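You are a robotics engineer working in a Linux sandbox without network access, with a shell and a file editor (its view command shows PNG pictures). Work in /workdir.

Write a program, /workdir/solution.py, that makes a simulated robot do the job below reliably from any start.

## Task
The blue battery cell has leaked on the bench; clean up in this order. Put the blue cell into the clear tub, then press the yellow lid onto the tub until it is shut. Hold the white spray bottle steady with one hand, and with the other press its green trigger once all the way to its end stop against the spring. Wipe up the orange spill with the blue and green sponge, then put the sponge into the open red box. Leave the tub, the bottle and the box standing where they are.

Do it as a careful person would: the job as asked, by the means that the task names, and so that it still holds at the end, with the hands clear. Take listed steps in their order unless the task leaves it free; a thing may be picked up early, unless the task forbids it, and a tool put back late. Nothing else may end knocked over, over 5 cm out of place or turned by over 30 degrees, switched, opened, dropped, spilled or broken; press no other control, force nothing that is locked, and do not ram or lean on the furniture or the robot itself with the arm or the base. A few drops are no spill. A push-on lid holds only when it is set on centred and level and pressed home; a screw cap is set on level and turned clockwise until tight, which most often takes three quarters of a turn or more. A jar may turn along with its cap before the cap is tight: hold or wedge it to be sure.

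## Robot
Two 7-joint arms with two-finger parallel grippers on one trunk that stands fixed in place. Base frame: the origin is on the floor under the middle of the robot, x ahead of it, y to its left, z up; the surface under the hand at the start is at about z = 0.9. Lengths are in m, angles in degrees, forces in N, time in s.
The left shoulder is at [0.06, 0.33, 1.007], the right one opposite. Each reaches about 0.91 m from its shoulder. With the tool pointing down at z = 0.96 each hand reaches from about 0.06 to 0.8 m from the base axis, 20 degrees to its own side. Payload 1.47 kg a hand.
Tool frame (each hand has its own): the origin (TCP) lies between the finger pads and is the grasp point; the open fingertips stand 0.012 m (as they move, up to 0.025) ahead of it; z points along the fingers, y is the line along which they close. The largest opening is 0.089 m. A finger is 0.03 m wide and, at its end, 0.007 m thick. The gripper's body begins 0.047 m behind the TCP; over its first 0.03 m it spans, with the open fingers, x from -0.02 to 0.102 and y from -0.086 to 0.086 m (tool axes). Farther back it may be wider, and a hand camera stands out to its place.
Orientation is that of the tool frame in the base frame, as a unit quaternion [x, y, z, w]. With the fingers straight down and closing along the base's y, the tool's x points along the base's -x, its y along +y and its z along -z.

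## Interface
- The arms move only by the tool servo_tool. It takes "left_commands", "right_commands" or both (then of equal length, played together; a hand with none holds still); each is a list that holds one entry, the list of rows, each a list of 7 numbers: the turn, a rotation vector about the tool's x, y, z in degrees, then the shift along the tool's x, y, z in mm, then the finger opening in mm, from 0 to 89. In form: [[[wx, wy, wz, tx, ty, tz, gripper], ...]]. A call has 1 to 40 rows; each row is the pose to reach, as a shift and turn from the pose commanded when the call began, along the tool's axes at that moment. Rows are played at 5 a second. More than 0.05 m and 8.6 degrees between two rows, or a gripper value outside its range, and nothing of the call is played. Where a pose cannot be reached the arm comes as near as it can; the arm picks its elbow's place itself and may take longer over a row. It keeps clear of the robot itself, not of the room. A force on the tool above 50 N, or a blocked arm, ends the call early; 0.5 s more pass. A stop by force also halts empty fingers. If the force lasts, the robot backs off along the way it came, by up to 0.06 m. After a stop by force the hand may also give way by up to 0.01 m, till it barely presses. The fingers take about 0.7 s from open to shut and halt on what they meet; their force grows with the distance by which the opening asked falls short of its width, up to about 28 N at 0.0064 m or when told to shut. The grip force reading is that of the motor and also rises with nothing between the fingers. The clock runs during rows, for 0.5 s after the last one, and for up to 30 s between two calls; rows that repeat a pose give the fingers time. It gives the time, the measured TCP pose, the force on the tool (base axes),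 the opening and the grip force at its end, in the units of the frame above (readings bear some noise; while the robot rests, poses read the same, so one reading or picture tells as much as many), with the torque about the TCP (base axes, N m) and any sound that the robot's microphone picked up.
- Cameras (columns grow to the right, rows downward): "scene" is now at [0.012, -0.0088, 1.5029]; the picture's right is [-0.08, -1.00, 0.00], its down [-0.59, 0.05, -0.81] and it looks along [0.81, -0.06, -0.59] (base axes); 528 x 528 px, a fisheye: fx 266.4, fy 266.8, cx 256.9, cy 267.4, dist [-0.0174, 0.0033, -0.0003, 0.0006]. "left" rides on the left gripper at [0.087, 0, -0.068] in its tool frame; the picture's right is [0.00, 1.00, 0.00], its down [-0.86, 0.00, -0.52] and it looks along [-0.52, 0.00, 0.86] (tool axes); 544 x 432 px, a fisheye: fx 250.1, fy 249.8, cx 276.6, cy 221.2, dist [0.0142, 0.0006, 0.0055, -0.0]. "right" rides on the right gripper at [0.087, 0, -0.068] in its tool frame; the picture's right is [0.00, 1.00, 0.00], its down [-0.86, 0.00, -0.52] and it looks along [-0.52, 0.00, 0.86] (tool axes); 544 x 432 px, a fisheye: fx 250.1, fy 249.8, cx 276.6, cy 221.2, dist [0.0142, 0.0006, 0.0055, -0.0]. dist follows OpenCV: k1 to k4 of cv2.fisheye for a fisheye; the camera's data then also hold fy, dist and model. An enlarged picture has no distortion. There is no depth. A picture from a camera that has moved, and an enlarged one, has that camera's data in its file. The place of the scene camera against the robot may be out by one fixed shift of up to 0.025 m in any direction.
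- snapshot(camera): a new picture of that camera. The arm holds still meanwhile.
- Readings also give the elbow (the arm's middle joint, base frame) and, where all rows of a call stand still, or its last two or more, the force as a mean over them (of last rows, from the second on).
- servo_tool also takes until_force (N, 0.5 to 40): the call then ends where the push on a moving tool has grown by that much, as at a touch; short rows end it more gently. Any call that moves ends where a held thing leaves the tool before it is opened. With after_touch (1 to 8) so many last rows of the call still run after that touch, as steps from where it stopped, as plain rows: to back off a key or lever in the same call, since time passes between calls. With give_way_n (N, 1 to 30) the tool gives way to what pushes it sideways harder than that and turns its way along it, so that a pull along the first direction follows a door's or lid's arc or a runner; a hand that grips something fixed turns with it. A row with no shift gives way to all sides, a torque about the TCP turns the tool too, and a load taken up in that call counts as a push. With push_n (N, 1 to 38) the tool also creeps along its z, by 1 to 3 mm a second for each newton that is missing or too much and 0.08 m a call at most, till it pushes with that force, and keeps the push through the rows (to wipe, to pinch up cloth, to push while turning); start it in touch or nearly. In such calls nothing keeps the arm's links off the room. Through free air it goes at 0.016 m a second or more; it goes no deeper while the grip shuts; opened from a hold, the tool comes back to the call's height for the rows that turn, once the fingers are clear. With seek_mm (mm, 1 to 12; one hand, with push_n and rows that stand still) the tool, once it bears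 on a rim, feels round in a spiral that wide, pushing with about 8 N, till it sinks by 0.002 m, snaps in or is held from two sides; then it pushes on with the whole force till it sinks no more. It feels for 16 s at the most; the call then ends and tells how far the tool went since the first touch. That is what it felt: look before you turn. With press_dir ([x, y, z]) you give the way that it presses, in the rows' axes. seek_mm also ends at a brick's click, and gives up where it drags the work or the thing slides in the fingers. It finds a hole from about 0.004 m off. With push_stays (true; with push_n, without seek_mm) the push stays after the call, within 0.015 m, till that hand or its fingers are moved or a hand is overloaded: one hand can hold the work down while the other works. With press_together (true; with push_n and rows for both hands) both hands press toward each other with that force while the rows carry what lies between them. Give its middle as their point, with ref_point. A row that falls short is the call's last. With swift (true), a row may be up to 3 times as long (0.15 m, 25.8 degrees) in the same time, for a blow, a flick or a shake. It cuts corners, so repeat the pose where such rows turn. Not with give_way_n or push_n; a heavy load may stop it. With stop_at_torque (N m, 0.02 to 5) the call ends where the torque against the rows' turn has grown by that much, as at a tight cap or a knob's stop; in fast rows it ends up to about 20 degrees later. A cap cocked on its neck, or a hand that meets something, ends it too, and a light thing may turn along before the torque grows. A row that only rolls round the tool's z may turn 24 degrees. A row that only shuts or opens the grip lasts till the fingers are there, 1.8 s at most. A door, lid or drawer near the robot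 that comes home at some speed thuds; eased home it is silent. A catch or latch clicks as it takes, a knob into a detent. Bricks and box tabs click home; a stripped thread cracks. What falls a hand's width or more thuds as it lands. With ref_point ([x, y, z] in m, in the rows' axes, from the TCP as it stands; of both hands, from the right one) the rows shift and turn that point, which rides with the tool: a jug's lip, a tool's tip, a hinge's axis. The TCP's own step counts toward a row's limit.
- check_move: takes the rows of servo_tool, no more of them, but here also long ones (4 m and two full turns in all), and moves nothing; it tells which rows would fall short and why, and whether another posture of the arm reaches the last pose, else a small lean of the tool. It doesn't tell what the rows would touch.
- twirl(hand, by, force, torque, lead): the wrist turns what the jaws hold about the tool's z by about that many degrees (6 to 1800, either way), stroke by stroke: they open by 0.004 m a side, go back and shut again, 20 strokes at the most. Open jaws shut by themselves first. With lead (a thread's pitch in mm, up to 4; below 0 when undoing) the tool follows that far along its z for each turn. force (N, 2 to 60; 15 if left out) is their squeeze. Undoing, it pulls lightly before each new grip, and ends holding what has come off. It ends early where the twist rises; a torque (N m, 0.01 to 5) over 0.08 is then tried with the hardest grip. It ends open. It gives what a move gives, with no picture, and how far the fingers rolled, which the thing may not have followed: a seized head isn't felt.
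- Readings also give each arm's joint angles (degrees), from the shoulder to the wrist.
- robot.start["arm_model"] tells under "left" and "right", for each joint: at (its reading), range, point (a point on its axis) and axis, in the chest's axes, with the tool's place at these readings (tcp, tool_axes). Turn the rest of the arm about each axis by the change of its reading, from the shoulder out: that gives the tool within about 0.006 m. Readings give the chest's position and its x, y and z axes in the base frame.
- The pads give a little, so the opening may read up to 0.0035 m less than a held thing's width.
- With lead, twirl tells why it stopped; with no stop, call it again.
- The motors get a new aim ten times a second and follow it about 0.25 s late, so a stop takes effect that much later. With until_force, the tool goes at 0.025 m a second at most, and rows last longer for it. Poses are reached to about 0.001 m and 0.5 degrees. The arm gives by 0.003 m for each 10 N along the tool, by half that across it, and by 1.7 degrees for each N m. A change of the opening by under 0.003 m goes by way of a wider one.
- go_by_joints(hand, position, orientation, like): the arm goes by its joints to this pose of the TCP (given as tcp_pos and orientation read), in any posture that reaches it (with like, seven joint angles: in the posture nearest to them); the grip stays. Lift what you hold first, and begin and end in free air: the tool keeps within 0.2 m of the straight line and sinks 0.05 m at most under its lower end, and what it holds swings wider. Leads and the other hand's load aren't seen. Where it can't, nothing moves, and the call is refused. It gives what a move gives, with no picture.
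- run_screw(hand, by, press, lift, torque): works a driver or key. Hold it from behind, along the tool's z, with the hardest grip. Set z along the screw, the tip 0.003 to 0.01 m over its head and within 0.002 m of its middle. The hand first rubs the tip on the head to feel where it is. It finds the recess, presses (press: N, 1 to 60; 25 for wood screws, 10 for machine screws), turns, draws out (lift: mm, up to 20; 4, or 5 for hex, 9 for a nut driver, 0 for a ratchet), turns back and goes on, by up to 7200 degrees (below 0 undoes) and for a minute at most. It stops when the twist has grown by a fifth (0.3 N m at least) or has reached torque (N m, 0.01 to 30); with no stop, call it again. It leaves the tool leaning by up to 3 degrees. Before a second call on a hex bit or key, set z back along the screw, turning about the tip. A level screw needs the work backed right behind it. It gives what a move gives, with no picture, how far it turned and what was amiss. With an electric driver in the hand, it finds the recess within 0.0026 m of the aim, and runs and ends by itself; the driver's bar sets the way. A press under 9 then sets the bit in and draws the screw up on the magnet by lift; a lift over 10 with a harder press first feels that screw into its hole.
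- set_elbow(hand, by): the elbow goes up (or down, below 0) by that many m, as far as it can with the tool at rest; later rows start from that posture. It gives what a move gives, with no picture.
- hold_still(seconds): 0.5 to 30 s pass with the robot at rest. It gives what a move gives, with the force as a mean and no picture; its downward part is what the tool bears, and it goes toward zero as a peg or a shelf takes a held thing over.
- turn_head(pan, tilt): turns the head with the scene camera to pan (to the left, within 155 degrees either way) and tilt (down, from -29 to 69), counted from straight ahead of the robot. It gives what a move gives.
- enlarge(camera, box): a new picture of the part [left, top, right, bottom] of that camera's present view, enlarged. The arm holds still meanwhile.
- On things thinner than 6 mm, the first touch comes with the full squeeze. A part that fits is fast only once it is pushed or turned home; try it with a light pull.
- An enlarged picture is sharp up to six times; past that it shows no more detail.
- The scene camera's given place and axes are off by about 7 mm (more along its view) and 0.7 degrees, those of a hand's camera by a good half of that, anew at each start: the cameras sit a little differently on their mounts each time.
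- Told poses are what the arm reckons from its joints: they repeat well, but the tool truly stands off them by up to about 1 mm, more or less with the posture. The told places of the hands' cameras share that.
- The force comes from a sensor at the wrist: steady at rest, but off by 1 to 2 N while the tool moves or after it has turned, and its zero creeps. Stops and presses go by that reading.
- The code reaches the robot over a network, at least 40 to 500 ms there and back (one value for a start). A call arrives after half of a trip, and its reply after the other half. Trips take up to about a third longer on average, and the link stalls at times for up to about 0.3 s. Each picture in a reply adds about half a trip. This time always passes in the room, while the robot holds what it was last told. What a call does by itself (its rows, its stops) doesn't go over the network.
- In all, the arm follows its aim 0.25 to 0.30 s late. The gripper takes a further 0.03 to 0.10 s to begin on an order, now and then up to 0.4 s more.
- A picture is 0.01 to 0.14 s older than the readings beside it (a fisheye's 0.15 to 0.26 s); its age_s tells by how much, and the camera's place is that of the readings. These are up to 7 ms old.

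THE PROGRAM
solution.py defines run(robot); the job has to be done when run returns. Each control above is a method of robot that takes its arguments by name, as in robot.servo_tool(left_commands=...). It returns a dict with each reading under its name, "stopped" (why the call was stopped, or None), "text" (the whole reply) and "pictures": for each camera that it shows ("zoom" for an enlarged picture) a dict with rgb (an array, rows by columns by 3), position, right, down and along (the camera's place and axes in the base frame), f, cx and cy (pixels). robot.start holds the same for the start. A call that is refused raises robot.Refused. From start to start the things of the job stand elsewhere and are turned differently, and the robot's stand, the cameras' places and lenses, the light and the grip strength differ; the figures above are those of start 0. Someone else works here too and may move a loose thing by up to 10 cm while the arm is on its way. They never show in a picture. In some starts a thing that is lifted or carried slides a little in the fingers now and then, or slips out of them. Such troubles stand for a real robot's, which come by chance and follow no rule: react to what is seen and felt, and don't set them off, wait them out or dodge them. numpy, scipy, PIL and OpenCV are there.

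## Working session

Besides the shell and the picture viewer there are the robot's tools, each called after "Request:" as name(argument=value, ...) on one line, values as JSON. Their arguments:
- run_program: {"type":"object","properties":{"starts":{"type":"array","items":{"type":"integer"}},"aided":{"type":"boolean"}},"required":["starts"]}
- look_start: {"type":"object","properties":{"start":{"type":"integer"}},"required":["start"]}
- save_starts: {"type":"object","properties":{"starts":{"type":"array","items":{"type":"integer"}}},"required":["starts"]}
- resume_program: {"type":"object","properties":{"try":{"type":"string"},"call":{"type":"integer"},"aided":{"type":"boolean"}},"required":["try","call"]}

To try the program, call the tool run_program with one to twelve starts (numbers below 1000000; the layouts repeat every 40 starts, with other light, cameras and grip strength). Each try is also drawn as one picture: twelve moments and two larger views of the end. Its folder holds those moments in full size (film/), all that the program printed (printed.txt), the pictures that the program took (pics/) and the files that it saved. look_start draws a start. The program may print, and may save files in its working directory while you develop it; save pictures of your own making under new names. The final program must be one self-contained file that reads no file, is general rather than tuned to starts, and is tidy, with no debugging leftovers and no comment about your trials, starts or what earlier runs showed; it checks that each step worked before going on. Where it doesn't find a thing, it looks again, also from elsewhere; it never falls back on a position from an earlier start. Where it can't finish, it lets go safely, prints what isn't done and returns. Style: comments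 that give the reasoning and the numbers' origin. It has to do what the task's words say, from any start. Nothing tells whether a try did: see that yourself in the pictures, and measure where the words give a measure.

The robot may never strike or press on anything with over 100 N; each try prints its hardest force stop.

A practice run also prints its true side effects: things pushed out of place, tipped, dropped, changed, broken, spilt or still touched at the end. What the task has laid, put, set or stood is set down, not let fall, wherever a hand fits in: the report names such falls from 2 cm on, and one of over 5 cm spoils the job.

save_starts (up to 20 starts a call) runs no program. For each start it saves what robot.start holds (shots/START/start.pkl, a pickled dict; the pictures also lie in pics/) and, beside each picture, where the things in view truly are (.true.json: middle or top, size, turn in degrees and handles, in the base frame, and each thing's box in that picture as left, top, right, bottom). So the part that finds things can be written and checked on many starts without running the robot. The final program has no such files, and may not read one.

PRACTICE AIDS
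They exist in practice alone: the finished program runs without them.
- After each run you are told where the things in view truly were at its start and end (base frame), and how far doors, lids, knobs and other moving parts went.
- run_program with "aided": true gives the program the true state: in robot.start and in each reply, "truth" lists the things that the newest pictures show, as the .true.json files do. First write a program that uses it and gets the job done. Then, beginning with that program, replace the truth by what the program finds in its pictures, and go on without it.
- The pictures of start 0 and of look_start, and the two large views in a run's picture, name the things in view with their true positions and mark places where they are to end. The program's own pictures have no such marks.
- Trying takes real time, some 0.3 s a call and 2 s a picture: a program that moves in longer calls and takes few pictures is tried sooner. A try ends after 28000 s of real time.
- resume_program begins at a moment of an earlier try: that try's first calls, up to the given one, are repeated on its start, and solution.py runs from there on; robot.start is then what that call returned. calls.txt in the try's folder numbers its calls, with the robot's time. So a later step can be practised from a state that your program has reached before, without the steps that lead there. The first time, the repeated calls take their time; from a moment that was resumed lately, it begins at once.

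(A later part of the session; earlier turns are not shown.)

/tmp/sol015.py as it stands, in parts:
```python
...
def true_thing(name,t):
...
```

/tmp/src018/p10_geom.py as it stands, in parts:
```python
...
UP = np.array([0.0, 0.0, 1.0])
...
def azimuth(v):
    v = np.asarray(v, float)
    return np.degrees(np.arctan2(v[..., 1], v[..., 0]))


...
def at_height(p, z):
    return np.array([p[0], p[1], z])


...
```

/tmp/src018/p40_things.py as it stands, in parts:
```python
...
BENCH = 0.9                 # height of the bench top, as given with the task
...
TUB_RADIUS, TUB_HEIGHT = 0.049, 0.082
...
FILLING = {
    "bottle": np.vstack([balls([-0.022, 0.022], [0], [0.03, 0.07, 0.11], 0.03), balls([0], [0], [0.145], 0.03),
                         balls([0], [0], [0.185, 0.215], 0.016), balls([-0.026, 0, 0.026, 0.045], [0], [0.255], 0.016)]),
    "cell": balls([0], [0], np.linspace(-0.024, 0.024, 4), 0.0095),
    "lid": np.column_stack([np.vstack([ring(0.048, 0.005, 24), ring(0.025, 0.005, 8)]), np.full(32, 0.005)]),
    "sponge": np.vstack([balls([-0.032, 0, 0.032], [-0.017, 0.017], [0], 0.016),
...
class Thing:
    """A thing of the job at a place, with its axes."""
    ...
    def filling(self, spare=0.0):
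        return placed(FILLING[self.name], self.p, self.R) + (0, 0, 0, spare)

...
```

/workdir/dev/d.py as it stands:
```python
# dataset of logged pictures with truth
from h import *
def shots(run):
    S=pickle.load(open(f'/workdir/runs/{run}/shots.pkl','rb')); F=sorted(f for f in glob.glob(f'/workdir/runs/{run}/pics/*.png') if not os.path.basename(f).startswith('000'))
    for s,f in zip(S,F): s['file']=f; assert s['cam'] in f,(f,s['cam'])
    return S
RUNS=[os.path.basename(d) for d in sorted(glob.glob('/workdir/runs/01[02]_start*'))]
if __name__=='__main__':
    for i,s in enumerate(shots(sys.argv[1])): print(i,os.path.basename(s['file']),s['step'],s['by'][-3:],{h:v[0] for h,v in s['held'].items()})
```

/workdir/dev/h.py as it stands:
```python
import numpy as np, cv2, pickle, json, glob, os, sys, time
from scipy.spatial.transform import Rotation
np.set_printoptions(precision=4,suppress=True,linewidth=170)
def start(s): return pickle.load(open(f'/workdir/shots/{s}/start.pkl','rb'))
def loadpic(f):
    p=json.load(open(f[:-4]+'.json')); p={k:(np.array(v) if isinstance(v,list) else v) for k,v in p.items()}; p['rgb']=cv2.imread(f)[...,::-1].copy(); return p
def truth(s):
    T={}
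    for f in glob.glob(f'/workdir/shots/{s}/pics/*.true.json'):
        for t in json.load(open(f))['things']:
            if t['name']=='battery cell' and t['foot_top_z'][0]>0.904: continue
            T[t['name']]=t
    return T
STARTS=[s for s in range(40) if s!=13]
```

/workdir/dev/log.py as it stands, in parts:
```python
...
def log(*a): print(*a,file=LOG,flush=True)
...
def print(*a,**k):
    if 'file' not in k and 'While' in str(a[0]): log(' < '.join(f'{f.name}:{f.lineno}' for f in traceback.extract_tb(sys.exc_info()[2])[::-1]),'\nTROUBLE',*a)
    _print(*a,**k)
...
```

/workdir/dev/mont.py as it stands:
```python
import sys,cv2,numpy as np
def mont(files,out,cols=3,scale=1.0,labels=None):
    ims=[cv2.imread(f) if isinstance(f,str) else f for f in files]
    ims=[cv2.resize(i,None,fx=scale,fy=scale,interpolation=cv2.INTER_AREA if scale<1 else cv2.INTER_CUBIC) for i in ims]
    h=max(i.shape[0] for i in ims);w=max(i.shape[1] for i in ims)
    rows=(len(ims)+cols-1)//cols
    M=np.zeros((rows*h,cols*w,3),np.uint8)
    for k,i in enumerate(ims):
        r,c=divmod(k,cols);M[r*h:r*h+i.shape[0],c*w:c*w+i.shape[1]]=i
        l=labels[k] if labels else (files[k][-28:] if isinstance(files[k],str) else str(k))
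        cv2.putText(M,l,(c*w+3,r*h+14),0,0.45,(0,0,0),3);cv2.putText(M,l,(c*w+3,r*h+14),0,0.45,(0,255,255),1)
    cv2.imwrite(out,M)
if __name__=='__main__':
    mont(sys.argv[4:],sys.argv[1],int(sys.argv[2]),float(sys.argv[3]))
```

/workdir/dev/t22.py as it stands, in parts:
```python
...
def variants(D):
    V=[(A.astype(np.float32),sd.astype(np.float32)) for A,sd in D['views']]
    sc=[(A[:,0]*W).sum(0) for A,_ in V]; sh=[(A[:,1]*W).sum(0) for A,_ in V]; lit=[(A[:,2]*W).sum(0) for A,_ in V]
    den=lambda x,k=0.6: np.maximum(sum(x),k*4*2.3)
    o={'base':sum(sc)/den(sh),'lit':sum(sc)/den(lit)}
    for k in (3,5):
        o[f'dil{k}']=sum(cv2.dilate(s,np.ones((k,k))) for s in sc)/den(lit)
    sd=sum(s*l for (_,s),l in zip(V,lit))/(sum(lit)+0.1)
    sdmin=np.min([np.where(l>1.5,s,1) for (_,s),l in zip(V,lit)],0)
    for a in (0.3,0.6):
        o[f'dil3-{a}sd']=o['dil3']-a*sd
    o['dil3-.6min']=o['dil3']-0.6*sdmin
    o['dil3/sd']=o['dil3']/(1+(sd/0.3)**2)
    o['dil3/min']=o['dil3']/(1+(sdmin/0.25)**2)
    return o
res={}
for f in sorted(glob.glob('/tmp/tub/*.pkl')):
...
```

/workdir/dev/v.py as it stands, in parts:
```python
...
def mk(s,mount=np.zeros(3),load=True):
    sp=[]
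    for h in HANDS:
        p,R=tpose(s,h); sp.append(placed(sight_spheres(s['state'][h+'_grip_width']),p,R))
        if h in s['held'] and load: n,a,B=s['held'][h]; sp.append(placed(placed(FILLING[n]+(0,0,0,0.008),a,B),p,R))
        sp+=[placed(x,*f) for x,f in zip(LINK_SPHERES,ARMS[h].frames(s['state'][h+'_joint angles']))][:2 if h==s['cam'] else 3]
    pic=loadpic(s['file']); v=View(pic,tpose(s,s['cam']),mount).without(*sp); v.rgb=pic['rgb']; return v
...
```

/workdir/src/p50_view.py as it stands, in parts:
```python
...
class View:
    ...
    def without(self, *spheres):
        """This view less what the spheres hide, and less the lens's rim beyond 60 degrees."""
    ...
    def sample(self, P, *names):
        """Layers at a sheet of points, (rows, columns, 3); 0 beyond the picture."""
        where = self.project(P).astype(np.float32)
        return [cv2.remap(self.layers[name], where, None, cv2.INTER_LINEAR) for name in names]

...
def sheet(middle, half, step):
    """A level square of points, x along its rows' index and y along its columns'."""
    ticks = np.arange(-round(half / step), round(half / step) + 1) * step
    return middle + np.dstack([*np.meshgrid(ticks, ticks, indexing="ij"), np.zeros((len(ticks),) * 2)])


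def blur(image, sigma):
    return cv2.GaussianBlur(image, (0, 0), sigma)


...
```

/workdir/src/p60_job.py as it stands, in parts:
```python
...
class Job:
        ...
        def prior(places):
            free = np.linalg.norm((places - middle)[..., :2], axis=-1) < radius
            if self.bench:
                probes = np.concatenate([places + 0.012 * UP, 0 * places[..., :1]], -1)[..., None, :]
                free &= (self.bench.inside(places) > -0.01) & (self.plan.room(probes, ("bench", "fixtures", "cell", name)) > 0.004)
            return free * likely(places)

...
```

```bash
cd /workdir/dev; export OMP_NUM_THREADS=1 OPENBLAS_NUM_THREADS=1; python - <<'E'
s=open('t22.py').read()
s=s.replace("    return o\n","    return {k:v for k,v in o.items() if k=='dil3-0.6sd'}|{f'lit-{a}':o['lit']-a*sd for a in (0.3,0.45,0.6,0.9)}\n")
open('t22.py','w').write(s)
E
python t22.py; cat ../src/p72_lid.py
```

```text
dil3-0.6sd   1.90(14_3) 2.02(15_3) 2.03(19_15) 2.09(19_0) 2.13(18_0) | med 2.66 | true min 0.26 med 0.34 false med 0.15 max 0.26
lit-0.3      1.58(19_15) 1.68(14_3) 1.84(19_0) 1.86(19_18) 1.89(18_0) | med 2.47 | true min 0.25 med 0.33 false med 0.16 max 0.30
lit-0.45     1.64(19_15) 1.81(14_3) 1.88(19_0) 1.94(18_0) 2.01(19_18) | med 2.67 | true min 0.23 med 0.32 false med 0.14 max 0.27
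lit-0.6      1.72(19_15) 1.93(19_0) 1.99(14_3) 1.99(18_0) 2.14(18_37) | med 2.88 | true min 0.22 med 0.30 false med 0.12 max 0.25
lit-0.9      1.94(19_15) 2.03(19_0) 2.12(18_0) 2.22(18_37) 2.32(19_21) | med 3.32 | true min 0.19 med 0.28 false med 0.10 max 0.20

# ---------------------------------------------------------------- the lid

# The lid is wider than the fingers open. So it is slid till it juts out over the bench's edge,
# with its middle 15 mm inside, and is pinched there, the tips 12 mm deep.
INSET, PINCH = 0.015, LID_RADIUS - 0.012 + tip_ahead(LID_HEIGHT)
# It is set on 12 mm too far and sloping by 12 degrees, then drawn back by 7 mm more than that: its
# skirt has 3 mm of play on the tub, and the tub's place is known to 4 mm.
BEYOND, SLOPE, PULL = 0.012, 12, 0.007


def pinch_runs(lid, az, roll):
    """Level fingers, one under and one over the lid. The pinch; the lift, up and inward, so that the
    lid is over the bench should it slip; and the pose 4 cm before the pinch."""
    R = tool(az, 88, roll)
    p = lid + LID_HEIGHT / 2 * UP - PINCH * heading(az)
    return [(p, R), (p + 0.06 * UP + 0.02 * heading(az), R), (p - 0.04 * R[..., 2], R)]


def pinched(roll):
    """The lid in the axes of the tool that pinches it."""
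    R = tool(0, 90, roll).T
    return Thing("lid", R @ np.array([PINCH, 0, -LID_HEIGHT / 2]), R)


def cover_runs(tub, held):
    """The lid too far over the tub, its far side low, so that its skirt hangs outside the far rim
    while the lower finger still clears the near one. Then the fingers' way out, back and up."""
    az = np.arange(0, 360, 10)
    axes = turn(2, az) @ turn(1, SLOPE)
    p, R = holding(held, tub.p + (TUB_HEIGHT + 0.002) * UP + BEYOND * heading(az), axes)
    out = p - (BEYOND + PULL + 0.038) * axes[:, :, 0]
    return [(p, R), (out, R), (out + 0.03 * UP, R), (p + 0.04 * UP, R)], 0.0


def slide_runs(lid, goal):
    """The fingers, 70 mm apart, stand behind the lid like the sides of a V and so keep it centred."""
    way = unit(goal - lid)
    R = tool(azimuth(way), 0, np.array([0, 180]))
    behind = (0.014 + np.sqrt(LID_RADIUS ** 2 - 0.035 ** 2)) * way
    low = (0.0025 + tip_ahead(0.07)) * UP + 0 * R[:, 0]
    start, end = lid - behind + low - 0.014 * way, goal - behind + low
    return [(start, R), (end, R), (end - 0.012 * way + 0.07 * UP, R), (start + 0.07 * UP, R)], 0.0


def slide_lid(job, hand, goal):
    job.rig.fingers(hand, 0.07)
    (start, R), (end, _), (above, _), (over, _) = job.approach(hand, "lid", lambda lid: slide_runs(lid.p, goal), 0.07, ("bench", "lid"))
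    job.rig.move(hand, (over, R), start + 0.02 * UP)
    job.rig.move(hand, start, until_force=5)
    job.rig.move(hand, end, speed=0.06, rest=1)
    job.rig.move(hand, at_height(above, end[2]), above)
    job.note(Thing("lid", goal, np.eye(3)))


def pinches(job, spots, inward, cost):
    """The ways to pinch the lid at these spots from which it also gets onto the tub, the
    cheapest first: cost, hand, spot, azimuths and roll. At a slant of over 45 degrees
    the lower finger would meet the bench."""
    index, slant = grid(range(len(spots)), np.arange(-45, 46, 15))
    index, options = index.astype(int), []
    for hand in HANDS:
        for roll in (90, -90):
            held = pinched(roll)
            cover = job.alone(hand, cover_runs(job.things["tub"], held)[0], 0.015, load=held.filling(), skip=("tub", "lid"))
            runs = pinch_runs(spots[index], inward[index] + slant, roll)
            for total, i, _ in cover and job.alone(hand, runs, 0.03, cost[index] + np.abs(slant) / 100, 20, skip=("lid",)):
                options.append((total + cover[0][0], hand, spots[index[i]], inward[index[i]], roll))
    return sorted(options, key=lambda option: option[0])


def pinch_lid(job, hand, inward, roll):
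    job.park(OTHER[hand])
    job.rig.fingers(hand, 0.03)
    slant = np.arange(-45, 46, 5)
    runs = pinch_runs(job.things["lid"].p, inward + slant, roll)
    i = job.go(hand, job.plan.reach(hand, runs, 0.03, np.abs(slant) / 100, skip=("lid",), keep=8), "to pinch the lid")
    (p, R), (lifted, _), (before, _) = [(p[i], R[i]) for p, R in runs]
    job.rig.move(hand, (before, R))
    job.rig.move(hand, p, until_force=5)
    job.take(hand, "lid", 0.0)
    job.held[hand] = pinched(roll)
    job.check_hold(hand)
    job.rig.move(hand, p + 0.015 * UP, lifted, speed=0.08)
    job.check_hold(hand)


def fetch_lid(job):
    """Brings the lid to the edge and takes it. It is pushed where the fingers have room behind it and
    a straight way ahead, since that is exact; else it is dragged, leg by leg."""
    for _ in range(9):
        refine_edge(job.bench, job.inspect("lid"), job.things["lid"].p)
        job.plan.obstacles["bench"] = job.bench.solids()
        lid = job.things["lid"].p
        if abs(job.bench.inside(lid) - INSET) < 0.007:
            for _, hand, _, inward, roll in pinches(job, lid[None], azimuth(-job.bench.outward(lid))[None], np.zeros(1))[:1]:
                return pinch_lid(job, hand, inward, roll)
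        spots, inward = job.bench.edge_spots(INSET, lid)
        far = np.linalg.norm(spots - lid, axis=1)
        straight = elbow_room(job, "lid", np.linspace(lid, spots, 20)).min(0) > 0
        options = pinches(job, spots, inward, np.where((elbow_room(job, "lid", spots) > 0.01) & (far > 0.005), 4 * far + ~straight, np.inf))
        first(options, "place at the edge to pinch the lid")
        costs = {tuple(spot): cost for cost, _, spot, _, _ in options[::-1] if cost < options[0][0] + 2}
        slides = [(costs[tuple(spot)] + cheapest(job.alone(hand, slide_runs(lid, spot)[0], 0.07, skip=("bench", "lid"))), hand, tuple(spot))
                  for spot in spots[straight] if tuple(spot) in costs for hand in HANDS]
        cost, hand, spot = min(slides, default=(np.inf, None, None))
        if np.isfinite(cost):
            slide_lid(job, hand, np.array(spot))
        else:
            drag_toward(job, "lid", np.array(list(costs)), np.array(list(costs.values())) / 4)
    raise Trouble("the lid does not come to lie at the edge")


def cover_tub(job, hand):
    (p, R), (out, _), (above, _), (over, _) = job.approach(hand, "tub", lambda tub: cover_runs(tub, job.held[hand]), 0.015, ("tub",))
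    job.check_hold(hand)
    job.rig.snapped = False
    job.rig.move(hand, (over, R))
    if not job.lower(hand, p, force=1.5):
        raise Trouble("the lid met no rim")
    # Drawn back along its own slope, just clear of the rim, the skirt hooks the tub and centres it.
    rise = (job.rig.pose(hand)[0][2] + 0.001 - p[2]) * UP
    job.rig.move(hand, (p + rise, R))
    job.rig.move(hand, p + rise + (BEYOND + PULL) * unit(out - p), speed=0.012)
    job.let_go(hand, 0.014)
    job.rig.move(hand, out + rise, speed=0.1)
    job.rig.move(hand, above)
    job.note(Thing("lid", job.things["tub"].p + (SHUT_HEIGHT - LID_HEIGHT + 0.002) * UP, np.eye(3)))
    job.low_side = azimuth(p - out)


def press_runs(lid):
    p, R, lean = fingertips_on(at_height(lid.p, BENCH + SHUT_HEIGHT))
    return [(p, R), (p + 0.06 * UP, R)], lean / 30


def press_lid(job, hand):
    """The lid snaps home at about 13 N. A stretched arm gives by a millimetre for each newton."""
    job.rig.fingers(hand, 0.0)
    (p, R), (over, _) = job.approach(hand, "lid", press_runs, 0.0, ("lid", "tub"))
    job.rig.move(hand, (over, R))
    job.lower(hand, p + 0.004 * UP, beyond=0.01)
    job.rig.glide(hand, p - 0.025 * UP, speed=0.008, until_force=22)
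    job.rig.move(hand, over, speed=0.06)


def nudge_lid(job):
    """A lid that will not go home rides on the rim where the fingers left it, and hangs low on the
    far side. Pushed from there with the back of the shut fingers, which are 7 mm thick, it slides
    till its skirt meets the tub, and drops into place."""
    askew, lean, roll = grid((0, -20, 20, -40, 40), (0, -20, 20, -40, 40, -60, 60), (0, 180))
    out, R = heading(job.low_side + askew), tool(job.low_side + askew + 90, lean, roll)
    end = at_height(job.things["lid"].p, BENCH + TUB_HEIGHT - 0.012) - tip_ahead(0.0) * R[:, :, 2] + (LID_RADIUS + 0.001) * out
    poses = [(end, R), (end + 0.02 * out, R), (end + 0.02 * out + 0.05 * UP, R)]
    cost = np.abs(lean) / 60 + np.abs(askew) / 20
    hand = min(HANDS, key=lambda h: cheapest(job.alone(h, poses, 0.0, cost, skip=("lid", "tub"))))
    job.park(OTHER[hand])
    job.rig.fingers(hand, 0.0)
    i = job.go(hand, job.plan.reach(hand, poses, 0.0, cost, skip=("lid", "tub")), "to centre the lid")
    end, start, over = (p[i] for p, _ in poses)
    job.rig.move(hand, start, until_force=4)
    job.rig.move(hand, end, speed=0.012)
    job.rig.move(hand, start, over)


def lid_on_tub(job):
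    return job.things["lid"].p[2] > BENCH + 0.06


def shut_the_tub(job):
    if not job.holder("lid") and not lid_on_tub(job):
        job.inspect("tub")
        fetch_lid(job)
    if job.holder("lid"):
        cover_tub(job, job.holder("lid"))
    hand = job.nearer(job.things["tub"].p)
    for _ in range(3):
        job.inspect("lid", hand)
        if not lid_on_tub(job):
            raise Trouble("the lid is not on the tub")
        job.note(Thing("tub", at_height(job.things["lid"].p, BENCH), np.eye(3)))      # it hardly shows under the lid
        press_lid(job, hand)
        if job.rig.snapped:
            return
        nudge_lid(job)
    raise Trouble("the lid does not go home")
```

```bash
cd /workdir/dev; export OMP_NUM_THREADS=1 OPENBLAS_NUM_THREADS=1; cp -r ../src /tmp/src019; cat ed.py; cat > ../src/p54_tub.py <<'E'

# ---------------------------------------------------------------- finding the tub

# The tub has no colour of its own, but three level circles show: radius, height, and weight.
# They are its rim, its label's upper edge and its foot.
TUB_CIRCLES = [(0.048, TUB_HEIGHT, 1.0), (0.047, 0.070, 0.3), (0.0428, 0.003, 1.0)]


def unrest(views, places, step):
    """The spread of the brightness within a tub's breadth of each place, as a share of its mean."""
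    total, shown = 0.0, 0.05
    for view in views:
        grey, free = view.sample(places, "grey", "free")
        area, mean, square = (cv2.blur(free * grey ** power, (int(0.1 / step),) * 2) for power in range(3))
        total, shown = total + area * np.sqrt(np.abs(square * area - mean ** 2)) / (mean + 0.05 * area + 1e-3), shown + area
    return total / shown


def find_tub(views, middle, half, step, prior):
    """The place within a square where edges run best along the tub's circles, and the share of
    the circles that they cover. Doubled angles make an edge count whichever side is brighter.
    The tub is faint, so strong contrasts speak against a place, and one that is burnt out tells nothing."""
    places = sheet(at_height(middle, BENCH), half + 0.055, step)
    offsets = sheet(np.zeros(3), 0.055, step)
    twice = 2 * np.radians(azimuth(offsets))
    score, shown = 0.0, 0.0
    for radius, z, weight in TUB_CIRCLES:
        band = np.exp(-0.5 * ((np.linalg.norm(offsets, axis=-1) - radius) / (0.0005 + 0.7 * step)) ** 2)
        cosine = sine = seen = 0.0
        for view in views:
            grey, edge, free, tint = view.sample(places + z * UP, "grey", "edge", "free", "tint")
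            slopes = np.gradient(blur(grey, max(0.8, 0.001 / step)))
            angle, edge = 2 * np.arctan2(slopes[1], slopes[0]), edge * free * (blur(tint, 0.002 / step) < 0.15)
            cosine, sine = cosine + edge * np.cos(angle), sine + edge * np.sin(angle)
            seen += np.where(grey < 0.98 * view.layers["grey"].max(), free, edge)
        band *= weight / band.sum()
        score += cv2.filter2D(cosine, -1, band * np.cos(twice)) + cv2.filter2D(sine, -1, band * np.sin(twice))
        shown += cv2.filter2D(seen, -1, band)
    score /= np.maximum(shown, 0.6 * len(views) * sum(weight for *_, weight in TUB_CIRCLES))
    score -= 0.7 * unrest(views, places + TUB_HEIGHT / 2 * UP, step)
    best = np.unravel_index(np.where(np.abs(places - middle)[..., :2].max(-1) <= half, (score + 0.1) * prior(places), -1).argmax(), score.shape)
    return Thing("tub", places[best], np.eye(3)), float(score[best])
E
cat > t23.py <<'E'
# close views of the tub: score at the true place, and the best false one nearby
from v import *
import re,v as VV
old={}; exec(open('/tmp/src019/p54_tub.py').read(),vars(VV).copy() | {} if 0 else old.update(vars(VV)) or old)
for d in sorted(glob.glob('/workdir/runs/01[4589]_start*'))[int(sys.argv[1])::2]:
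    r=os.path.basename(d)
    try: S=shots(r)
    except Exception: continue
    ids=[int(x) for x in re.findall(r'find tub \[(\d+)\] 0.02',open(d+'/log.txt').read())][:7]
    for i in ids:
        s=S[i]; T=s['truth'].get('sample tub')
        if not T or 'tub' not in s['things']: continue
        v=mk(s,s['mount']); th={k:Thing(k,*x) for k,x in s['things'].items() if k not in [h[0] for h in s['held'].values()]}
        v=v.without(*[th[k].filling(0.006) for k in FILLING if k in th]); p=th['tub'].p; tp=true_thing('tub',T).p
        a,qa=old['find_tub']([v],p,0.02,0.001,lambda p:1.0); b,qb=find_tub([v],p,0.02,0.001,lambda p:1.0)
        print('T' if np.linalg.norm(p-tp)<0.02 else 'F',f'{qb:.2f} old {qa:.2f} err {1000*np.linalg.norm(b.p-tp):.0f} old {1000*np.linalg.norm(a.p-tp):.0f}',r,i,s['step'],s['by'][-3:],flush=True)
E
python t23.py 0 > /tmp/a0 & python t23.py 1 > /tmp/a1; wait; cat /tmp/a0 /tmp/a1 | grep '^T' | sort -k2 -g | head -32 | cut -c1-130; echo; cat /tmp/a0 /tmp/a1 | grep '^F' | sort -k2 -g -r | head -6| cut -c1-130; cat /tmp/a0 /tmp/a1 | grep '^T' | awk '{n++; a+=$6; b+=$8} END{print n,a/n,b/n}'
```

```text
def sub(f,a,b):
    f=f if '/' in f else __import__('glob').glob(f'/workdir/src/{f}*')[0]
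    s=open(f).read(); assert s.count(a)==1,(f,s.count(a),a); open(f,'w').write(s.replace(a,b))
def between(f,a,z,b):
    """replace from marker a up to (not including) marker z"""
    f=f if '/' in f else __import__('glob').glob(f'/workdir/src/{f}*')[0]
    s=open(f).read(); i=s.index(a); j=s.index(z,i+1) if z else len(s); open(f,'w').write(s[:i]+b+s[j:])
T 0.28 old 0.35 err 2 old 2 015_start1 20 shut_the_tub ['shut_the_tub', 'cover_tub', 'approach']
T 0.28 old 0.35 err 2 old 2 018_start6 20 shut_the_tub ['shut_the_tub', 'cover_tub', 'approach']
T 0.28 old 0.36 err 1 old 1 018_start29 20 shut_the_tub ['shut_the_tub', 'cover_tub', 'approach']
T 0.28 old 0.36 err 2 old 2 014_start1 20 shut_the_tub ['shut_the_tub', 'cover_tub', 'approach']
T 0.28 old 0.38 err 1 old 1 015_start17 20 shut_the_tub ['shut_the_tub', 'cover_tub', 'approach']
T 0.29 old 0.37 err 1 old 1 014_start9 20 shut_the_tub ['shut_the_tub', 'cover_tub', 'approach']
T 0.30 old 0.35 err 2 old 2 019_start0 16 tub_the_cell ['tub_the_cell', 'stow', 'approach']
T 0.30 old 0.38 err 2 old 2 019_start29 23 shut_the_tub ['shut_the_tub', 'cover_tub', 'approach']
T 0.32 old 0.41 err 0 old 0 018_start8 20 shut_the_tub ['shut_the_tub', 'cover_tub', 'approach']
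T 0.32 old 0.41 err 2 old 2 019_start31 20 shut_the_tub ['shut_the_tub', 'cover_tub', 'approach']
T 0.33 old 0.41 err 1 old 1 018_start20 32 shut_the_tub ['shut_the_tub', 'cover_tub', 'approach']
T 0.33 old 0.41 err 5 old 5 019_start0 29 shut_the_tub ['shut_the_tub', 'cover_tub', 'approach']
T 0.34 old 0.38 err 2 old 2 019_start21 16 tub_the_cell ['tub_the_cell', 'stow', 'approach']
T 0.34 old 0.41 err 3 old 4 014_start5 20 shut_the_tub ['shut_the_tub', 'cover_tub', 'approach']
T 0.34 old 0.42 err 1 old 1 015_start3 20 shut_the_tub ['shut_the_tub', 'cover_tub', 'approach']
T 0.34 old 0.44 err 1 old 1 018_start37 35 shut_the_tub ['shut_the_tub', 'cover_tub', 'approach']
T 0.35 old 0.42 err 2 old 2 014_start3 20 shut_the_tub ['shut_the_tub', 'cover_tub', 'approach']
T 0.35 old 0.42 err 3 old 3 015_start5 20 shut_the_tub ['shut_the_tub', 'cover_tub', 'approach']
T 0.36 old 0.42 err 3 old 3 018_start35 20 shut_the_tub ['shut_the_tub', 'cover_tub', 'approach']
T 0.36 old 0.43 err 0 old 0 015_start36 34 shut_the_tub ['shut_the_tub', 'cover_tub', 'approach']
T 0.36 old 0.43 err 2 old 2 015_start10 20 shut_the_tub ['shut_the_tub', 'cover_tub', 'approach']
T 0.36 old 0.43 err 2 old 2 018_start28 20 shut_the_tub ['shut_the_tub', 'cover_tub', 'approach']
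T 0.36 old 0.44 err 2 old 2 019_start12 20 shut_the_tub ['shut_the_tub', 'cover_tub', 'approach']
T 0.36 old 0.45 err 2 old 2 014_start4 20 shut_the_tub ['shut_the_tub', 'cover_tub', 'approach']
T 0.36 old 0.46 err 1 old 2 018_start7 20 shut_the_tub ['shut_the_tub', 'cover_tub', 'approach']
T 0.37 old 0.43 err 3 old 3 015_start1 12 tub_the_cell ['tub_the_cell', 'inspect', 'face']
T 0.37 old 0.44 err 0 old 0 014_start2 20 shut_the_tub ['shut_the_tub', 'cover_tub', 'approach']
T 0.38 old 0.42 err 2 old 2 018_start21 16 tub_the_cell ['tub_the_cell', 'stow', 'approach']
T 0.38 old 0.45 err 3 old 3 018_start0 54 shut_the_tub ['shut_the_tub', 'cover_tub', 'approach']
T 0.38 old 0.46 err 2 old 2 015_start4 20 shut_the_tub ['shut_the_tub', 'cover_tub', 'approach']
T 0.42 old 0.39 err 2 old 2 018_start21 31 shut_the_tub ['shut_the_tub', 'cover_tub', 'approach']
T 0.42 old 0.48 err 4 old 4 015_start1 16 shut_the_tub ['shut_the_tub', 'inspect', 'face']

F 0.47 old 0.54 err 2 old 2 015_start10 53 shut_the_tub ['shut_the_tub', 'inspect', 'face']
F 0.38 old 0.47 err 5 old 5 019_start12 16 shut_the_tub ['shut_the_tub', 'inspect', 'face']
F 0.37 old 0.46 err 2 old 2 019_start16 47 shut_the_tub ['shut_the_tub', 'cover_tub', 'approach']
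F 0.36 old 0.42 err 3 old 3 015_start10 55 shut_the_tub ['shut_the_tub', 'inspect', 'face']
F 0.34 old 0.44 err 1 old 1 015_start10 54 shut_the_tub ['shut_the_tub', 'inspect', 'face']
F 0.24 old 0.33 err 25 old 22 019_start16 43 shut_the_tub ['shut_the_tub', 'inspect', 'face']
134 2.00746 2.03731
```

```bash
cd /workdir/dev; cat /tmp/a0 /tmp/a1 | grep '^F' | sort -k2 -g -r | tail -n +6 | cut -c1-110 | head -14; cat ../src/p71_drag.py
```

```text
F 0.24 old 0.33 err 25 old 22 019_start16 43 shut_the_tub ['shut_the_tub', 'inspect', 'face']
F 0.24 old 0.31 err 11 old 11 019_start29 19 shut_the_tub ['shut_the_tub', 'inspect', 'face']
F 0.17 old 0.14 err 20 old 20 019_start18 64 tub_the_cell ['look_again', 'inspect', 'face']
F 0.16 old 0.12 err 33 old 33 019_start18 48 tub_the_cell ['tub_the_cell', 'inspect', 'face']
F 0.08 old 0.09 err 84 old 84 019_start18 49 tub_the_cell ['tub_the_cell', 'inspect', 'face']
F 0.07 old 0.07 err 62 old 62 019_start18 51 tub_the_cell ['tub_the_cell', 'inspect', 'face']
F 0.06 old 0.20 err 455 old 458 019_start15 28 tub_the_cell ['look_again', 'inspect', 'face']
F 0.06 old 0.07 err 70 old 70 019_start19 33 tub_the_cell ['tub_the_cell', 'inspect', 'face']
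F 0.05 old 0.19 err 456 old 456 019_start15 12 tub_the_cell ['tub_the_cell', 'inspect', 'face']
F 0.05 old 0.07 err 58 old 58 019_start18 50 tub_the_cell ['tub_the_cell', 'inspect', 'face']
F 0.04 old 0.09 err 101 old 101 019_start19 34 tub_the_cell ['tub_the_cell', 'inspect', 'face']
F 0.04 old 0.06 err 61 old 61 019_start19 35 tub_the_cell ['tub_the_cell', 'inspect', 'face']
F 0.02 old 0.05 err 100 old 100 015_start25 15 tub_the_cell ['approach', 'inspect', 'face']
F 0.01 old 0.09 err 93 old 93 019_start22 21 tub_the_cell ['tub_the_cell', 'inspect', 'face']

# ---------------------------------------------------------------- dragging the lid or the sponge

# Half the width of each, the height of its top, and the press that makes it follow the fingertips.
FLAT = {"lid": (LID_RADIUS, LID_HEIGHT, 10.0), "sponge": (0.05, 2 * SPONGE_HALF[2], 3.0)}


def fingertips_on(point):
    """Shut fingers on a point, with costs; where they lean, it is their lower corner that presses."""
    az, lean, roll = grid(np.arange(0, 360, 20), (0, 20, 35, 50, 65), (0, 180))
    R = tool(az, lean, roll)
    corner = -0.015 * np.sign(R[:, 2, 0].round(6))[:, None] * R[:, :, 0]
    return point - tip_ahead(0.0) * R[:, :, 2] - corner, R, lean


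def drag_runs(thing, goal):
    """The lid lags by up to a fifth of the way, so the fingers start behind its middle. It lags least under a corner."""
    shift = goal - thing.p
    p, R, lean = fingertips_on(at_height(thing.p - 0.1 * shift * (thing.name == "lid"), BENCH + FLAT[thing.name][1]))
    return [(p, R), (p + shift, R), (p + shift + 0.05 * UP, R), (p + 0.05 * UP, R)], np.abs(lean - 25) / 40


def drag(job, hand, name, goal):
    rig = job.rig
    rig.fingers(hand, 0.0)
    (start, R), (end, _), (above, _), (over, _) = job.approach(hand, name, lambda thing: drag_runs(thing, goal), 0.0, (name, "bench"))
    rig.move(hand, (over, R))
    if not job.lower(hand, start, force=1.5):
        raise Trouble(f"the fingertips did not meet the {name}")
    press = dict(push_n=FLAT[name][2], press_dir=(-R[2]).tolist())
    rig.move(hand, rig.aim[hand][0], rest=3, **press)
    rig.move(hand, at_height(end, rig.aim[hand][0][2]), speed=0.06, **press)
    rig.move(hand, above, rest=2)
    rig.aim[hand] = rig.pose(hand)      # the press has shifted the pose from which rows count
    job.note(Thing(name, goal, job.things[name].R))


def elbow_room(job, name, places):
    """How much room a flat thing would have round it at these places."""
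    probes = np.concatenate([places[..., :2], 0 * places[..., :2] + (BENCH + 0.008, FLAT[name][0])], -1)
    return job.plan.room(probes[..., None, :], ("bench", name))


def drag_toward(job, name, goals, cost):
    """Drags a thing one leg, of 25 cm at most, along the best way to any of the goals. Tight
    places and the spill make a way count as longer."""
    thing = job.things[name]
    spots = sheet(thing.p, 0.72, 0.06).reshape(-1, 3)
    nodes = np.vstack([thing.p, goals, spots[(job.bench.inside(spots) > 0.05) & (spots[:, 0] < thing.p[0] + 0.1)]])
    length = np.linalg.norm(nodes[:, None] - nodes, axis=-1)
    a, b = np.nonzero((length > 0.005) & (length < 0.25))
    line = np.linspace(nodes[a], nodes[b], 10)
    room = elbow_room(job, name, line)
    wet = np.linalg.norm((line - job.spill.mean(0))[..., :2], axis=-1) < FLAT[name][0] + 0.035
    free = room.min(0) > np.where(a == 0, np.minimum(room[0] - 0.003, 0.005), 0.005)
    graph = np.zeros_like(length)
    graph[a, b] = free * (0.1 + length[a, b] * (1 + 4 * wet + 2 * np.clip(1 - room / 0.05, 0, 1)).mean(0))
    for _ in range(40):
        total, before = dijkstra(graph, indices=0, return_predecessors=True)
        stop = 1 + (total[1:len(goals) + 1] + cost).argmin()
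        if not np.isfinite(total[stop]):
            break
        while before[stop]:
            stop = before[stop]
        poses, price = drag_runs(thing, nodes[stop])
        price, hand = min((cheapest(job.alone(h, poses, 0.0, price, skip=(name, "bench"))), h) for h in HANDS)
        if np.isfinite(price):
            return drag(job, hand, name, nodes[stop])
        graph[0, stop] = 0
    raise Trouble(f"there is no way to drag the {name}")


def fetch_sponge(job, errand):
    """Takes the sponge; if the open fingers have no room round it, it is first dragged into the open."""
    for _ in range(3):
        job.inspect("sponge")
        choice = choose_grip(job, "sponge", errand)
        if choice:
            return pick(job, "sponge", *choice)
        goals = sheet(job.things["sponge"].p, 0.2, 0.04).reshape(-1, 3)
        goals = goals[job.bench.inside(goals) > 0.07]
        far = np.min([np.linalg.norm(goals - arm.shoulder, axis=1) for arm in job.rig.arms.values()], 0)
        drag_toward(job, "sponge", goals, 10 * np.maximum(0, 0.045 - elbow_room(job, "sponge", goals)) + np.maximum(0, far - 0.6))
    raise Trouble("there is no way to take the sponge")
```

```bash
cd /workdir; sed -n '/== shut_the_tub/,$p' runs/019_start21/log.txt | grep -v 'snapshot\|^[0-9]* go_by' | cut -c1-170 | awk '{print} /TROUBLE/{n++; if(n==2) exit}' | tail -75
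```

```text
   REFUSED go_by_joints was refused: it found no way there; nothing moved
270 servo r 510.3 [-0.0122, -0.2328, 1.1322] F [-0.2, 1.3, -0.7] w 0.0299 0.0  
271 servo r 514.4 [0.0009, -0.2207, 1.1388] F [-0.5, -0.3, 0.2] w 0.0299 0.2   right hand out of reach, approached as far as the arm can: row 14 (row 14: the arm would me
   REFUSED go_by_joints was refused: it found no way there; nothing moved
272 servo r 517.6 [-0.0418, -0.2344, 1.1602] F [-0.1, -1.2, 0.7] w 0.0299 0.1  
   REFUSED go_by_joints was refused: it found no way there; nothing moved
273 servo r 519.8 [0.0037, -0.2746, 1.187] F [-0.2, -0.6, 0.2] w 0.0299 0.0  
275 servo r 522.2 [0.0281, -0.2782, 1.19] F [-0.5, -0.2, 0.2] w 0.0299 0.2  
277 servo r 524.5 [0.0481, -0.272, 1.1861] F [-0.2, -0.2, 0.3] w 0.0299 0.0  
279 servo r 526.9 [0.0606, -0.2613, 1.1774] F [-0.5, -0.2, 0.4] w 0.0299 0.1  
281 servo r 530.7 [0.0513, -0.2297, 1.1472] F [-0.4, -1.0, 1.5] w 0.0299 0.1  
283 servo r 536.7 [0.0718, -0.1819, 0.9063] F [-0.3, 0.5, -0.2] w 0.0299 0.0  
   REFUSED go_by_joints was refused: it found no way there; nothing moved
284 servo r 543.1 [0.065, -0.186, 0.9509] F [-0.1, 0.2, -0.1] w 0.0299 0.1  
286 servo r 545.2 [0.0568, -0.1916, 0.9723] F [0.0, 0.0, 0.0] w 0.0299 0.0  
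288 servo r 547.2 [0.0433, -0.2039, 1.003] F [-0.2, 0.2, 0.1] w 0.0299 0.2   right hand out of reach, approached as far as the arm can: row 2 (row 2: the arm would meet t
   REFUSED go_by_joints was refused: it found no way there; nothing moved
289 servo r 556.2 [0.0438, -0.2036, 1.1435] F [-0.2, 0.2, -0.3] w 0.0299 0.0  
291 servo r 559.4 [0.0292, -0.2203, 1.2198] F [-0.1, 2.1, -1.7] w 0.0299 0.1  
293 servo r 562.2 [0.0284, -0.2514, 1.2752] F [0.2, 2.9, -1.4] w 0.0299 0.0  
295 servo r 566.0 [0.1158, -0.3534, 1.3647] F [0.1, 4.2, -2.8] w 0.0299 0.1  
297 servo r 575.9 [0.0002, -0.5114, 0.9854] F [0.2, 6.0, -2.2] w 0.0299 0.1  
298 servo r 578.6 [-0.0443, -0.3928, 0.9167] F [-0.1, 6.1, -0.2] w 0.0299 0.1  
300 servo r 581.4 [-0.0415, -0.3665, 0.9079] F [-0.9, 6.4, -0.2] w 0.0299 0.0  
301 servo r 582.9 [-0.0494, -0.313, 0.9043] F [-0.6, 5.8, 0.9] w 0.0299 0.0  
302 servo r 585.8 [0.0637, -0.2224, 0.9018] F [-1.7, 5.4, 4.0] w 0.0299 0.1  
304 servo r 588.2 [0.0678, -0.2029, 0.9035] F [-1.7, 4.5, 5.6] w 0.0299 0.0  
306 servo r 590.4 [0.0715, -0.1821, 0.9057] F [-1.7, 4.1, 6.1] w 0.0299 0.1  
307 servo r 591.3 [0.0716, -0.1822, 0.9059] F [-1.8, 4.2, 6.1] w 0.0299 0.1  
308 servo r 593.5 [0.106, -0.2029, 0.9049] F [-0.2, 0.2, -0.1] w 0.0299 0.0  
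309 servo r 594.8 [0.106, -0.203, 0.9052] F [0.1, -0.1, 1.6] w 0.0096 27.6  
310 servo r 596.6 [0.1236, -0.2131, 0.9648] F [0.2, 0.1, -0.2] w 0.0096 27.9  
      moved tub lid [0.164, -0.236, 0.905] -> [0.181, -0.246, 0.963] tilt 1 yaw 89.0 
311 servo r 606.6 [-0.02, -0.2515, 0.9419] F [0.9, 2.5, -4.4] w 0.0096 28.2  
      moved tub lid [0.181, -0.246, 0.963] -> [0.033, -0.212, 0.945] tilt 45 yaw 162.0 
313 servo r 610.4 [-0.0418, -0.3165, 0.9357] F [1.3, 3.6, -6.4] w 0.0096 28.0  
      moved tub lid [0.033, -0.212, 0.945] -> [-0.017, -0.255, 0.939] tilt 65 yaw -153.0 
315 servo r 613.5 [-0.0356, -0.4057, 0.889] F [1.5, 4.2, -8.7] w 0.0096 27.9  
      moved tub lid [-0.017, -0.255, 0.939] -> [-0.053, -0.343, 0.874] tilt 79 yaw -90.0 
317 servo r 620.4 [0.1282, -0.9881, 1.1236] F [1.5, -1.7, -7.4] w 0.0096 27.6  
      moved tub lid [-0.052, -0.343, 0.875] -> [0.108, -0.998, 1.066] tilt 73 yaw -93.0 
318 servo r 627.9 [0.7809, -0.4046, 1.0397] F [1.6, -3.2, -7.3] w 0.0096 28.1  
      moved tub lid [0.108, -0.998, 1.066] -> [0.801, -0.462, 1.028] tilt 13 yaw 38.0 
      moved tub lid [0.801, -0.462, 1.028] -> [0.8, -0.466, 1.03] tilt 13 yaw 38.0 
   note tub [ 0.8183 -0.4411  0.9   ] 0 up [0. 0. 1.] err [ 1. -0.  0.] 0
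   find tub [42] 0.02 True q 0.37
322 servo r 632.1 [0.7792, -0.4079, 1.0423] F [1.5, -3.0, -7.1] w 0.0096 28.3  
      moved tub lid [0.8, -0.467, 1.03] -> [0.799, -0.465, 1.03] tilt 13 yaw 37.0 
323 servo r 634.0 [0.7783, -0.4081, 1.0174] F [-0.2, 0.1, 0.0] w 0.0096 28.2  
      moved tub lid [0.799, -0.465, 1.03] -> [0.798, -0.465, 1.006] tilt 13 yaw 37.0 
324 servo r 635.8 [0.7793, -0.4074, 1.0082] F [-0.2, 0.2, 0.7] w 0.0096 28.1  stopped in row 6 (right hand): the force on the tool changed by as much as was asked; the co
      moved tub lid [0.798, -0.465, 1.006] -> [0.799, -0.465, 0.997] tilt 13 yaw 37.0 
325 servo r 636.7 [0.7779, -0.4086, 1.0095] F [0.0, 0.1, -0.2] w 0.0096 28.1  
326 servo r 639.0 [0.7636, -0.3966, 1.0135] F [-0.1, 0.2, -0.2] w 0.0096 28.0  
      moved tub lid [0.798, -0.466, 0.997] -> [0.783, -0.454, 1.001] tilt 13 yaw 37.0 
327 servo r 640.3 [0.764, -0.3963, 1.0138] F [0.0, 0.0, -0.1] w 0.0135 0.2  
      moved tub lid [0.783, -0.454, 1.001] -> [0.782, -0.455, 0.997] tilt 15 yaw 37.0 
   note lid [ 0.812  -0.4375  0.9949] -40 up [-0.2  0.   1. ] err [30. 18. 21.] -40
328 servo r 641.4 [0.7357, -0.3721, 1.0211] F [0.1, 0.0, -0.3] w 0.0135 0.0  
      moved tub lid [0.782, -0.455, 0.997] -> [0.758, -0.439, 1.0] tilt 22 yaw 38.0 
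329 servo r 642.4 [0.736, -0.3722, 1.0448] F [0.1, -0.2, 0.2] w 0.0135 0.1  
      moved tub lid [0.758, -0.439, 1.0] -> [0.677, -0.471, 0.909] tilt 176 yaw -152.0 
   note lid [ 0.8183 -0.4411  0.9785] 0 up [0. 0. 1.] err [141.  30.  79.] 0
330 servo r 647.2 [0.7658, -0.4122, 1.1047] F [0.2, 4.2, -1.9] w 0.0135 0.0  
      moved tub lid [0.677, -0.471, 0.909] -> [0.677, -0.471, 0.905] tilt 180 yaw -151.0 
   spot lid 43 False q 0.00
333 servo r 652.6 [0.7595, -0.3446, 1.061] F [0.2, 1.5, -1.8] w 0.0135 0.1  
   spot lid 44 False q 0.00
   note lid [ 0.6787 -0.4726  0.9   ] 0 up [0. 0. 1.] err [ 2. -2.  0.] 0
   find lid [43, 44] 0.125 True q 0.96
336 servo r 659.9 [0.6493, -0.4199, 1.0267] F [0.0, 3.4, -1.3] w 0.0135 0.1  
   note lid [ 0.6782 -0.4726  0.9   ] 0 up [0. 0. 1.] err [ 1. -2.  0.] 0
   spot lid 45 True q 0.97
shut_the_tub:1897 < persist:2313 
TROUBLE While trying to shut the tub: the lid is not on the tub
```

```bash
cd /workdir/dev; export OMP_NUM_THREADS=1 OPENBLAS_NUM_THREADS=1; python - <<'E'
from v import *
F=[shots(r)[i]['file'] for r,i in (('019_start21',42),('019_start31',20),('019_start12',20),('018_start29',20))]
mont(F,'/tmp/m.png',2,1.0)
E
cat ../src/p52_find.py
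```

```text
# ---------------------------------------------------------------- finding the coloured things

PATCH = 112                         # side of the small pictures in which things are fitted
ON_BENCH, ANY_WAY = [0, 1, 5], [0, 1, 2, 3, 4, 5]     # what may vary: shifts along x, y, z, turns about them


def coloured(thing):
    """The middle of the thing's coloured parts and the radius that they fill."""
    points = np.vstack([solid.outline() for colour, solid in thing.parts() if colour in COLOURS])
    middle = (points.min(0) + points.max(0)) / 2
    return middle, np.linalg.norm(points - middle, axis=1).max()


class Patch:
    """The surroundings of a thing in one view, as a pinhole camera aimed at it would show them."""

    def __init__(self, view, thing):
        middle, radius = coloured(thing)
        self.p, ahead = view.p, unit(middle - view.p)
        right = unit(np.cross(view.R[:, 1], ahead))
        self.R = np.column_stack([right, np.cross(ahead, right), ahead])
        spread = np.tan(np.arcsin(min(0.85, (1.15 * radius + 0.02) / np.linalg.norm(middle - view.p))))
        self.focal = PATCH / 2 / spread
        self.detail = view.focal[0] / self.focal      # true pixels per pixel of the patch
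        ticks = (np.arange(PATCH) - PATCH / 2) / self.focal
        self.colours = sorted({colour for colour, _ in PARTS[thing.name] if colour in COLOURS})
        self.free, red, *layers = view.sample(view.p + np.dstack([*np.meshgrid(ticks, ticks), np.ones((PATCH, PATCH))]) @ self.R.T,
                                              "free", "red", *self.colours)
        if thing.name != "box":      # its open lid may hide the thing
            self.free *= 1 - cv2.dilate(red, np.ones((3, 3)))
        self.seen = np.array(layers) * self.free

    def paint(self, parts):
        """What the layers would be, given the parts' colours, solids and outlines; far parts are painted first."""
        canvas = np.zeros((2 * PATCH, 2 * PATCH), np.uint8)
        for colour, _, outline in sorted(parts, key=lambda part: -part[1].distance(self.p)):
            d = (outline - self.p) @ self.R
            corners = 2 * (d[:, :2] / np.maximum(d[:, 2:], 0.02) * self.focal + PATCH / 2) + 0.5
            cv2.fillConvexPoly(canvas, cv2.convexHull((16 * corners).round().astype(np.int32)),
                               self.colours.index(colour) + 1 if colour in self.colours else 0, shift=4)
        return self.free * [cv2.resize((canvas == i + 1).astype(np.float32), (PATCH, PATCH)) for i in range(len(self.colours))]


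def painted(thing, patches):
    parts = [(colour, solid, solid.outline()) for colour, solid in thing.parts()]
    return [patch.paint(parts) for patch in patches]


def patches_of(thing, views):
    """Patches of the views that have the thing within their 62 degrees, or nearly."""
    return [Patch(view, thing) for view in views if unit(thing.middle() - view.p) @ view.R[:, 2] > 0.4]


def match(thing, views):
    """How well the thing, so placed, agrees with the views, from 0 to 1: the overlap of its colours
    with those seen in and closely round it. A thing that hardly shows gets little."""
    patches = patches_of(thing, views)
    both = either = 0.0
    for patch, drawn in zip(patches, painted(thing, patches)):
        near = blur(drawn.max(0), 3) > 0.05
        both += patch.detail * np.minimum(drawn, patch.seen).sum()
        either += patch.detail * (np.maximum(drawn, patch.seen) * near).sum()
    return both / (either + 20 * len(views) ** 0.5)


def fit(thing, views, freedom, blurs=(5, 3, 2, 1, 1), axes=np.eye(3)):
    """Moves the thing, within its freedom along and about the axes, till it looks as in the views:
    Gauss-Newton steps on ever less blurred pictures. What the views leave open stays as it was."""
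    patches = [patch for patch in patches_of(thing, views) if patch.free.any()]
    size = coloured(thing)[1]

    def moved(by):
        step = np.zeros(6)
        step[freedom] = by
        return Thing(thing.name, thing.p + axes @ step[:3], Rotation.from_rotvec(axes @ step[3:] / size).as_matrix() @ thing.R)

    for sigma in blurs if patches else ():
        nudge = 0.012 * size * (1 + sigma)
        drawn, *nudged = (painted(moved(by), patches) for by in np.vstack([np.zeros(len(freedom)), nudge * np.eye(len(freedom))]))
        normal, pull = 20 / size ** 2 * np.eye(len(freedom)), 0.0
        for i, patch in enumerate(patches):
            for c, seen in enumerate(patch.seen):
                slopes = np.array([blur(other[i][c] - drawn[i][c], sigma).ravel() for other in nudged]) / nudge
                miss = blur(seen - drawn[i][c], sigma).ravel()
                normal, pull = normal + patch.detail * slopes @ slopes.T, pull + patch.detail * slopes @ miss
        thing = moved(np.clip(np.linalg.solve(normal, pull), -0.3 * size, 0.3 * size))
    return thing


def resting(name):
    """The ways a thing can lie: the height of its origin over the bench, its axes, and how likely
    that way is. The first is the usual one."""
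    def turns(R, period):
        return turn(2, np.arange(0, period, 30)) @ R

    ways = {"lid": [(0, [np.eye(3)]), (SHUT_HEIGHT - LID_HEIGHT, [np.eye(3)])],
            "cell": [(0.0325, [np.eye(3)]), (0.009, turns(turn(1, 90), 180))],
            "sponge": [(0.016, turns(np.eye(3), 180)), (0.016, turns(turn(0, 180), 180)),
                       (0.033, turns(turn(0, 90), 360)), (0.048, turns(turn(1, 90), 360))]}
    return [(z, R, 0.9 if i else 1.0) for i, (z, axes) in enumerate(ways.get(name, [(0, turns(np.eye(3), 360))])) for R in axes]


def freedom_of(thing):
    return [0, 1] if thing.name == "lid" or thing.name == "cell" and standing(thing) else ON_BENCH


def search(name, views, prior):
    """Tries the thing, lying in every way, with each of its parts on each patch of that part's
    colour. prior(places) tells how likely places are. Gives the best fit and its match."""
    colours, centres = zip(*[(colour, solid.centre) for colour, solid in PARTS[name] if colour in COLOURS])
    z, axes, usual = (np.array(column) for column in zip(*resting(name)))
    offsets = np.array(centres) @ np.swapaxes(axes, 1, 2)
    guesses = {}
    for view in views:
        for colour in set(colours):
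            way, part = (index.astype(int) for index in grid(range(len(z)), np.nonzero(np.array(colours) == colour)[0]))
            for ray in view.blobs(colour):
                places = view.p + ray * ((BENCH + z[way] + offsets[way, part, 2] - view.p[2]) / ray[2])[:, None] - offsets[way, part]
                weight = prior(places) * usual[way]
                # A quick vote first: in how many views do the parts' middles fall on their colours?
                votes = weight * sum(other.sample((places + offsets[way, k])[None], colours[k])[0][0]
                                     for k in range(len(colours)) for other in views)
                for i in np.argsort(-votes)[:16]:
                    if votes[i] > 0:
                        guesses.setdefault((*(places[i] / 0.012).round(), way[i]), (Thing(name, places[i], axes[way[i]]), weight[i]))
    for keep, blurs in ((8, (7, 5, 3)), (3, (5, 3, 2, 1, 1)), (1, ())):
        likely = sorted(guesses.values(), key=lambda guess: -match(guess[0], views) * guess[1])[:keep]
        guesses = {i: (fit(thing, views, freedom_of(thing), blurs), weight) for i, (thing, weight) in enumerate(likely)}
    return (guesses[0][0], match(guesses[0][0], views)) if guesses else (None, 0.0)
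```

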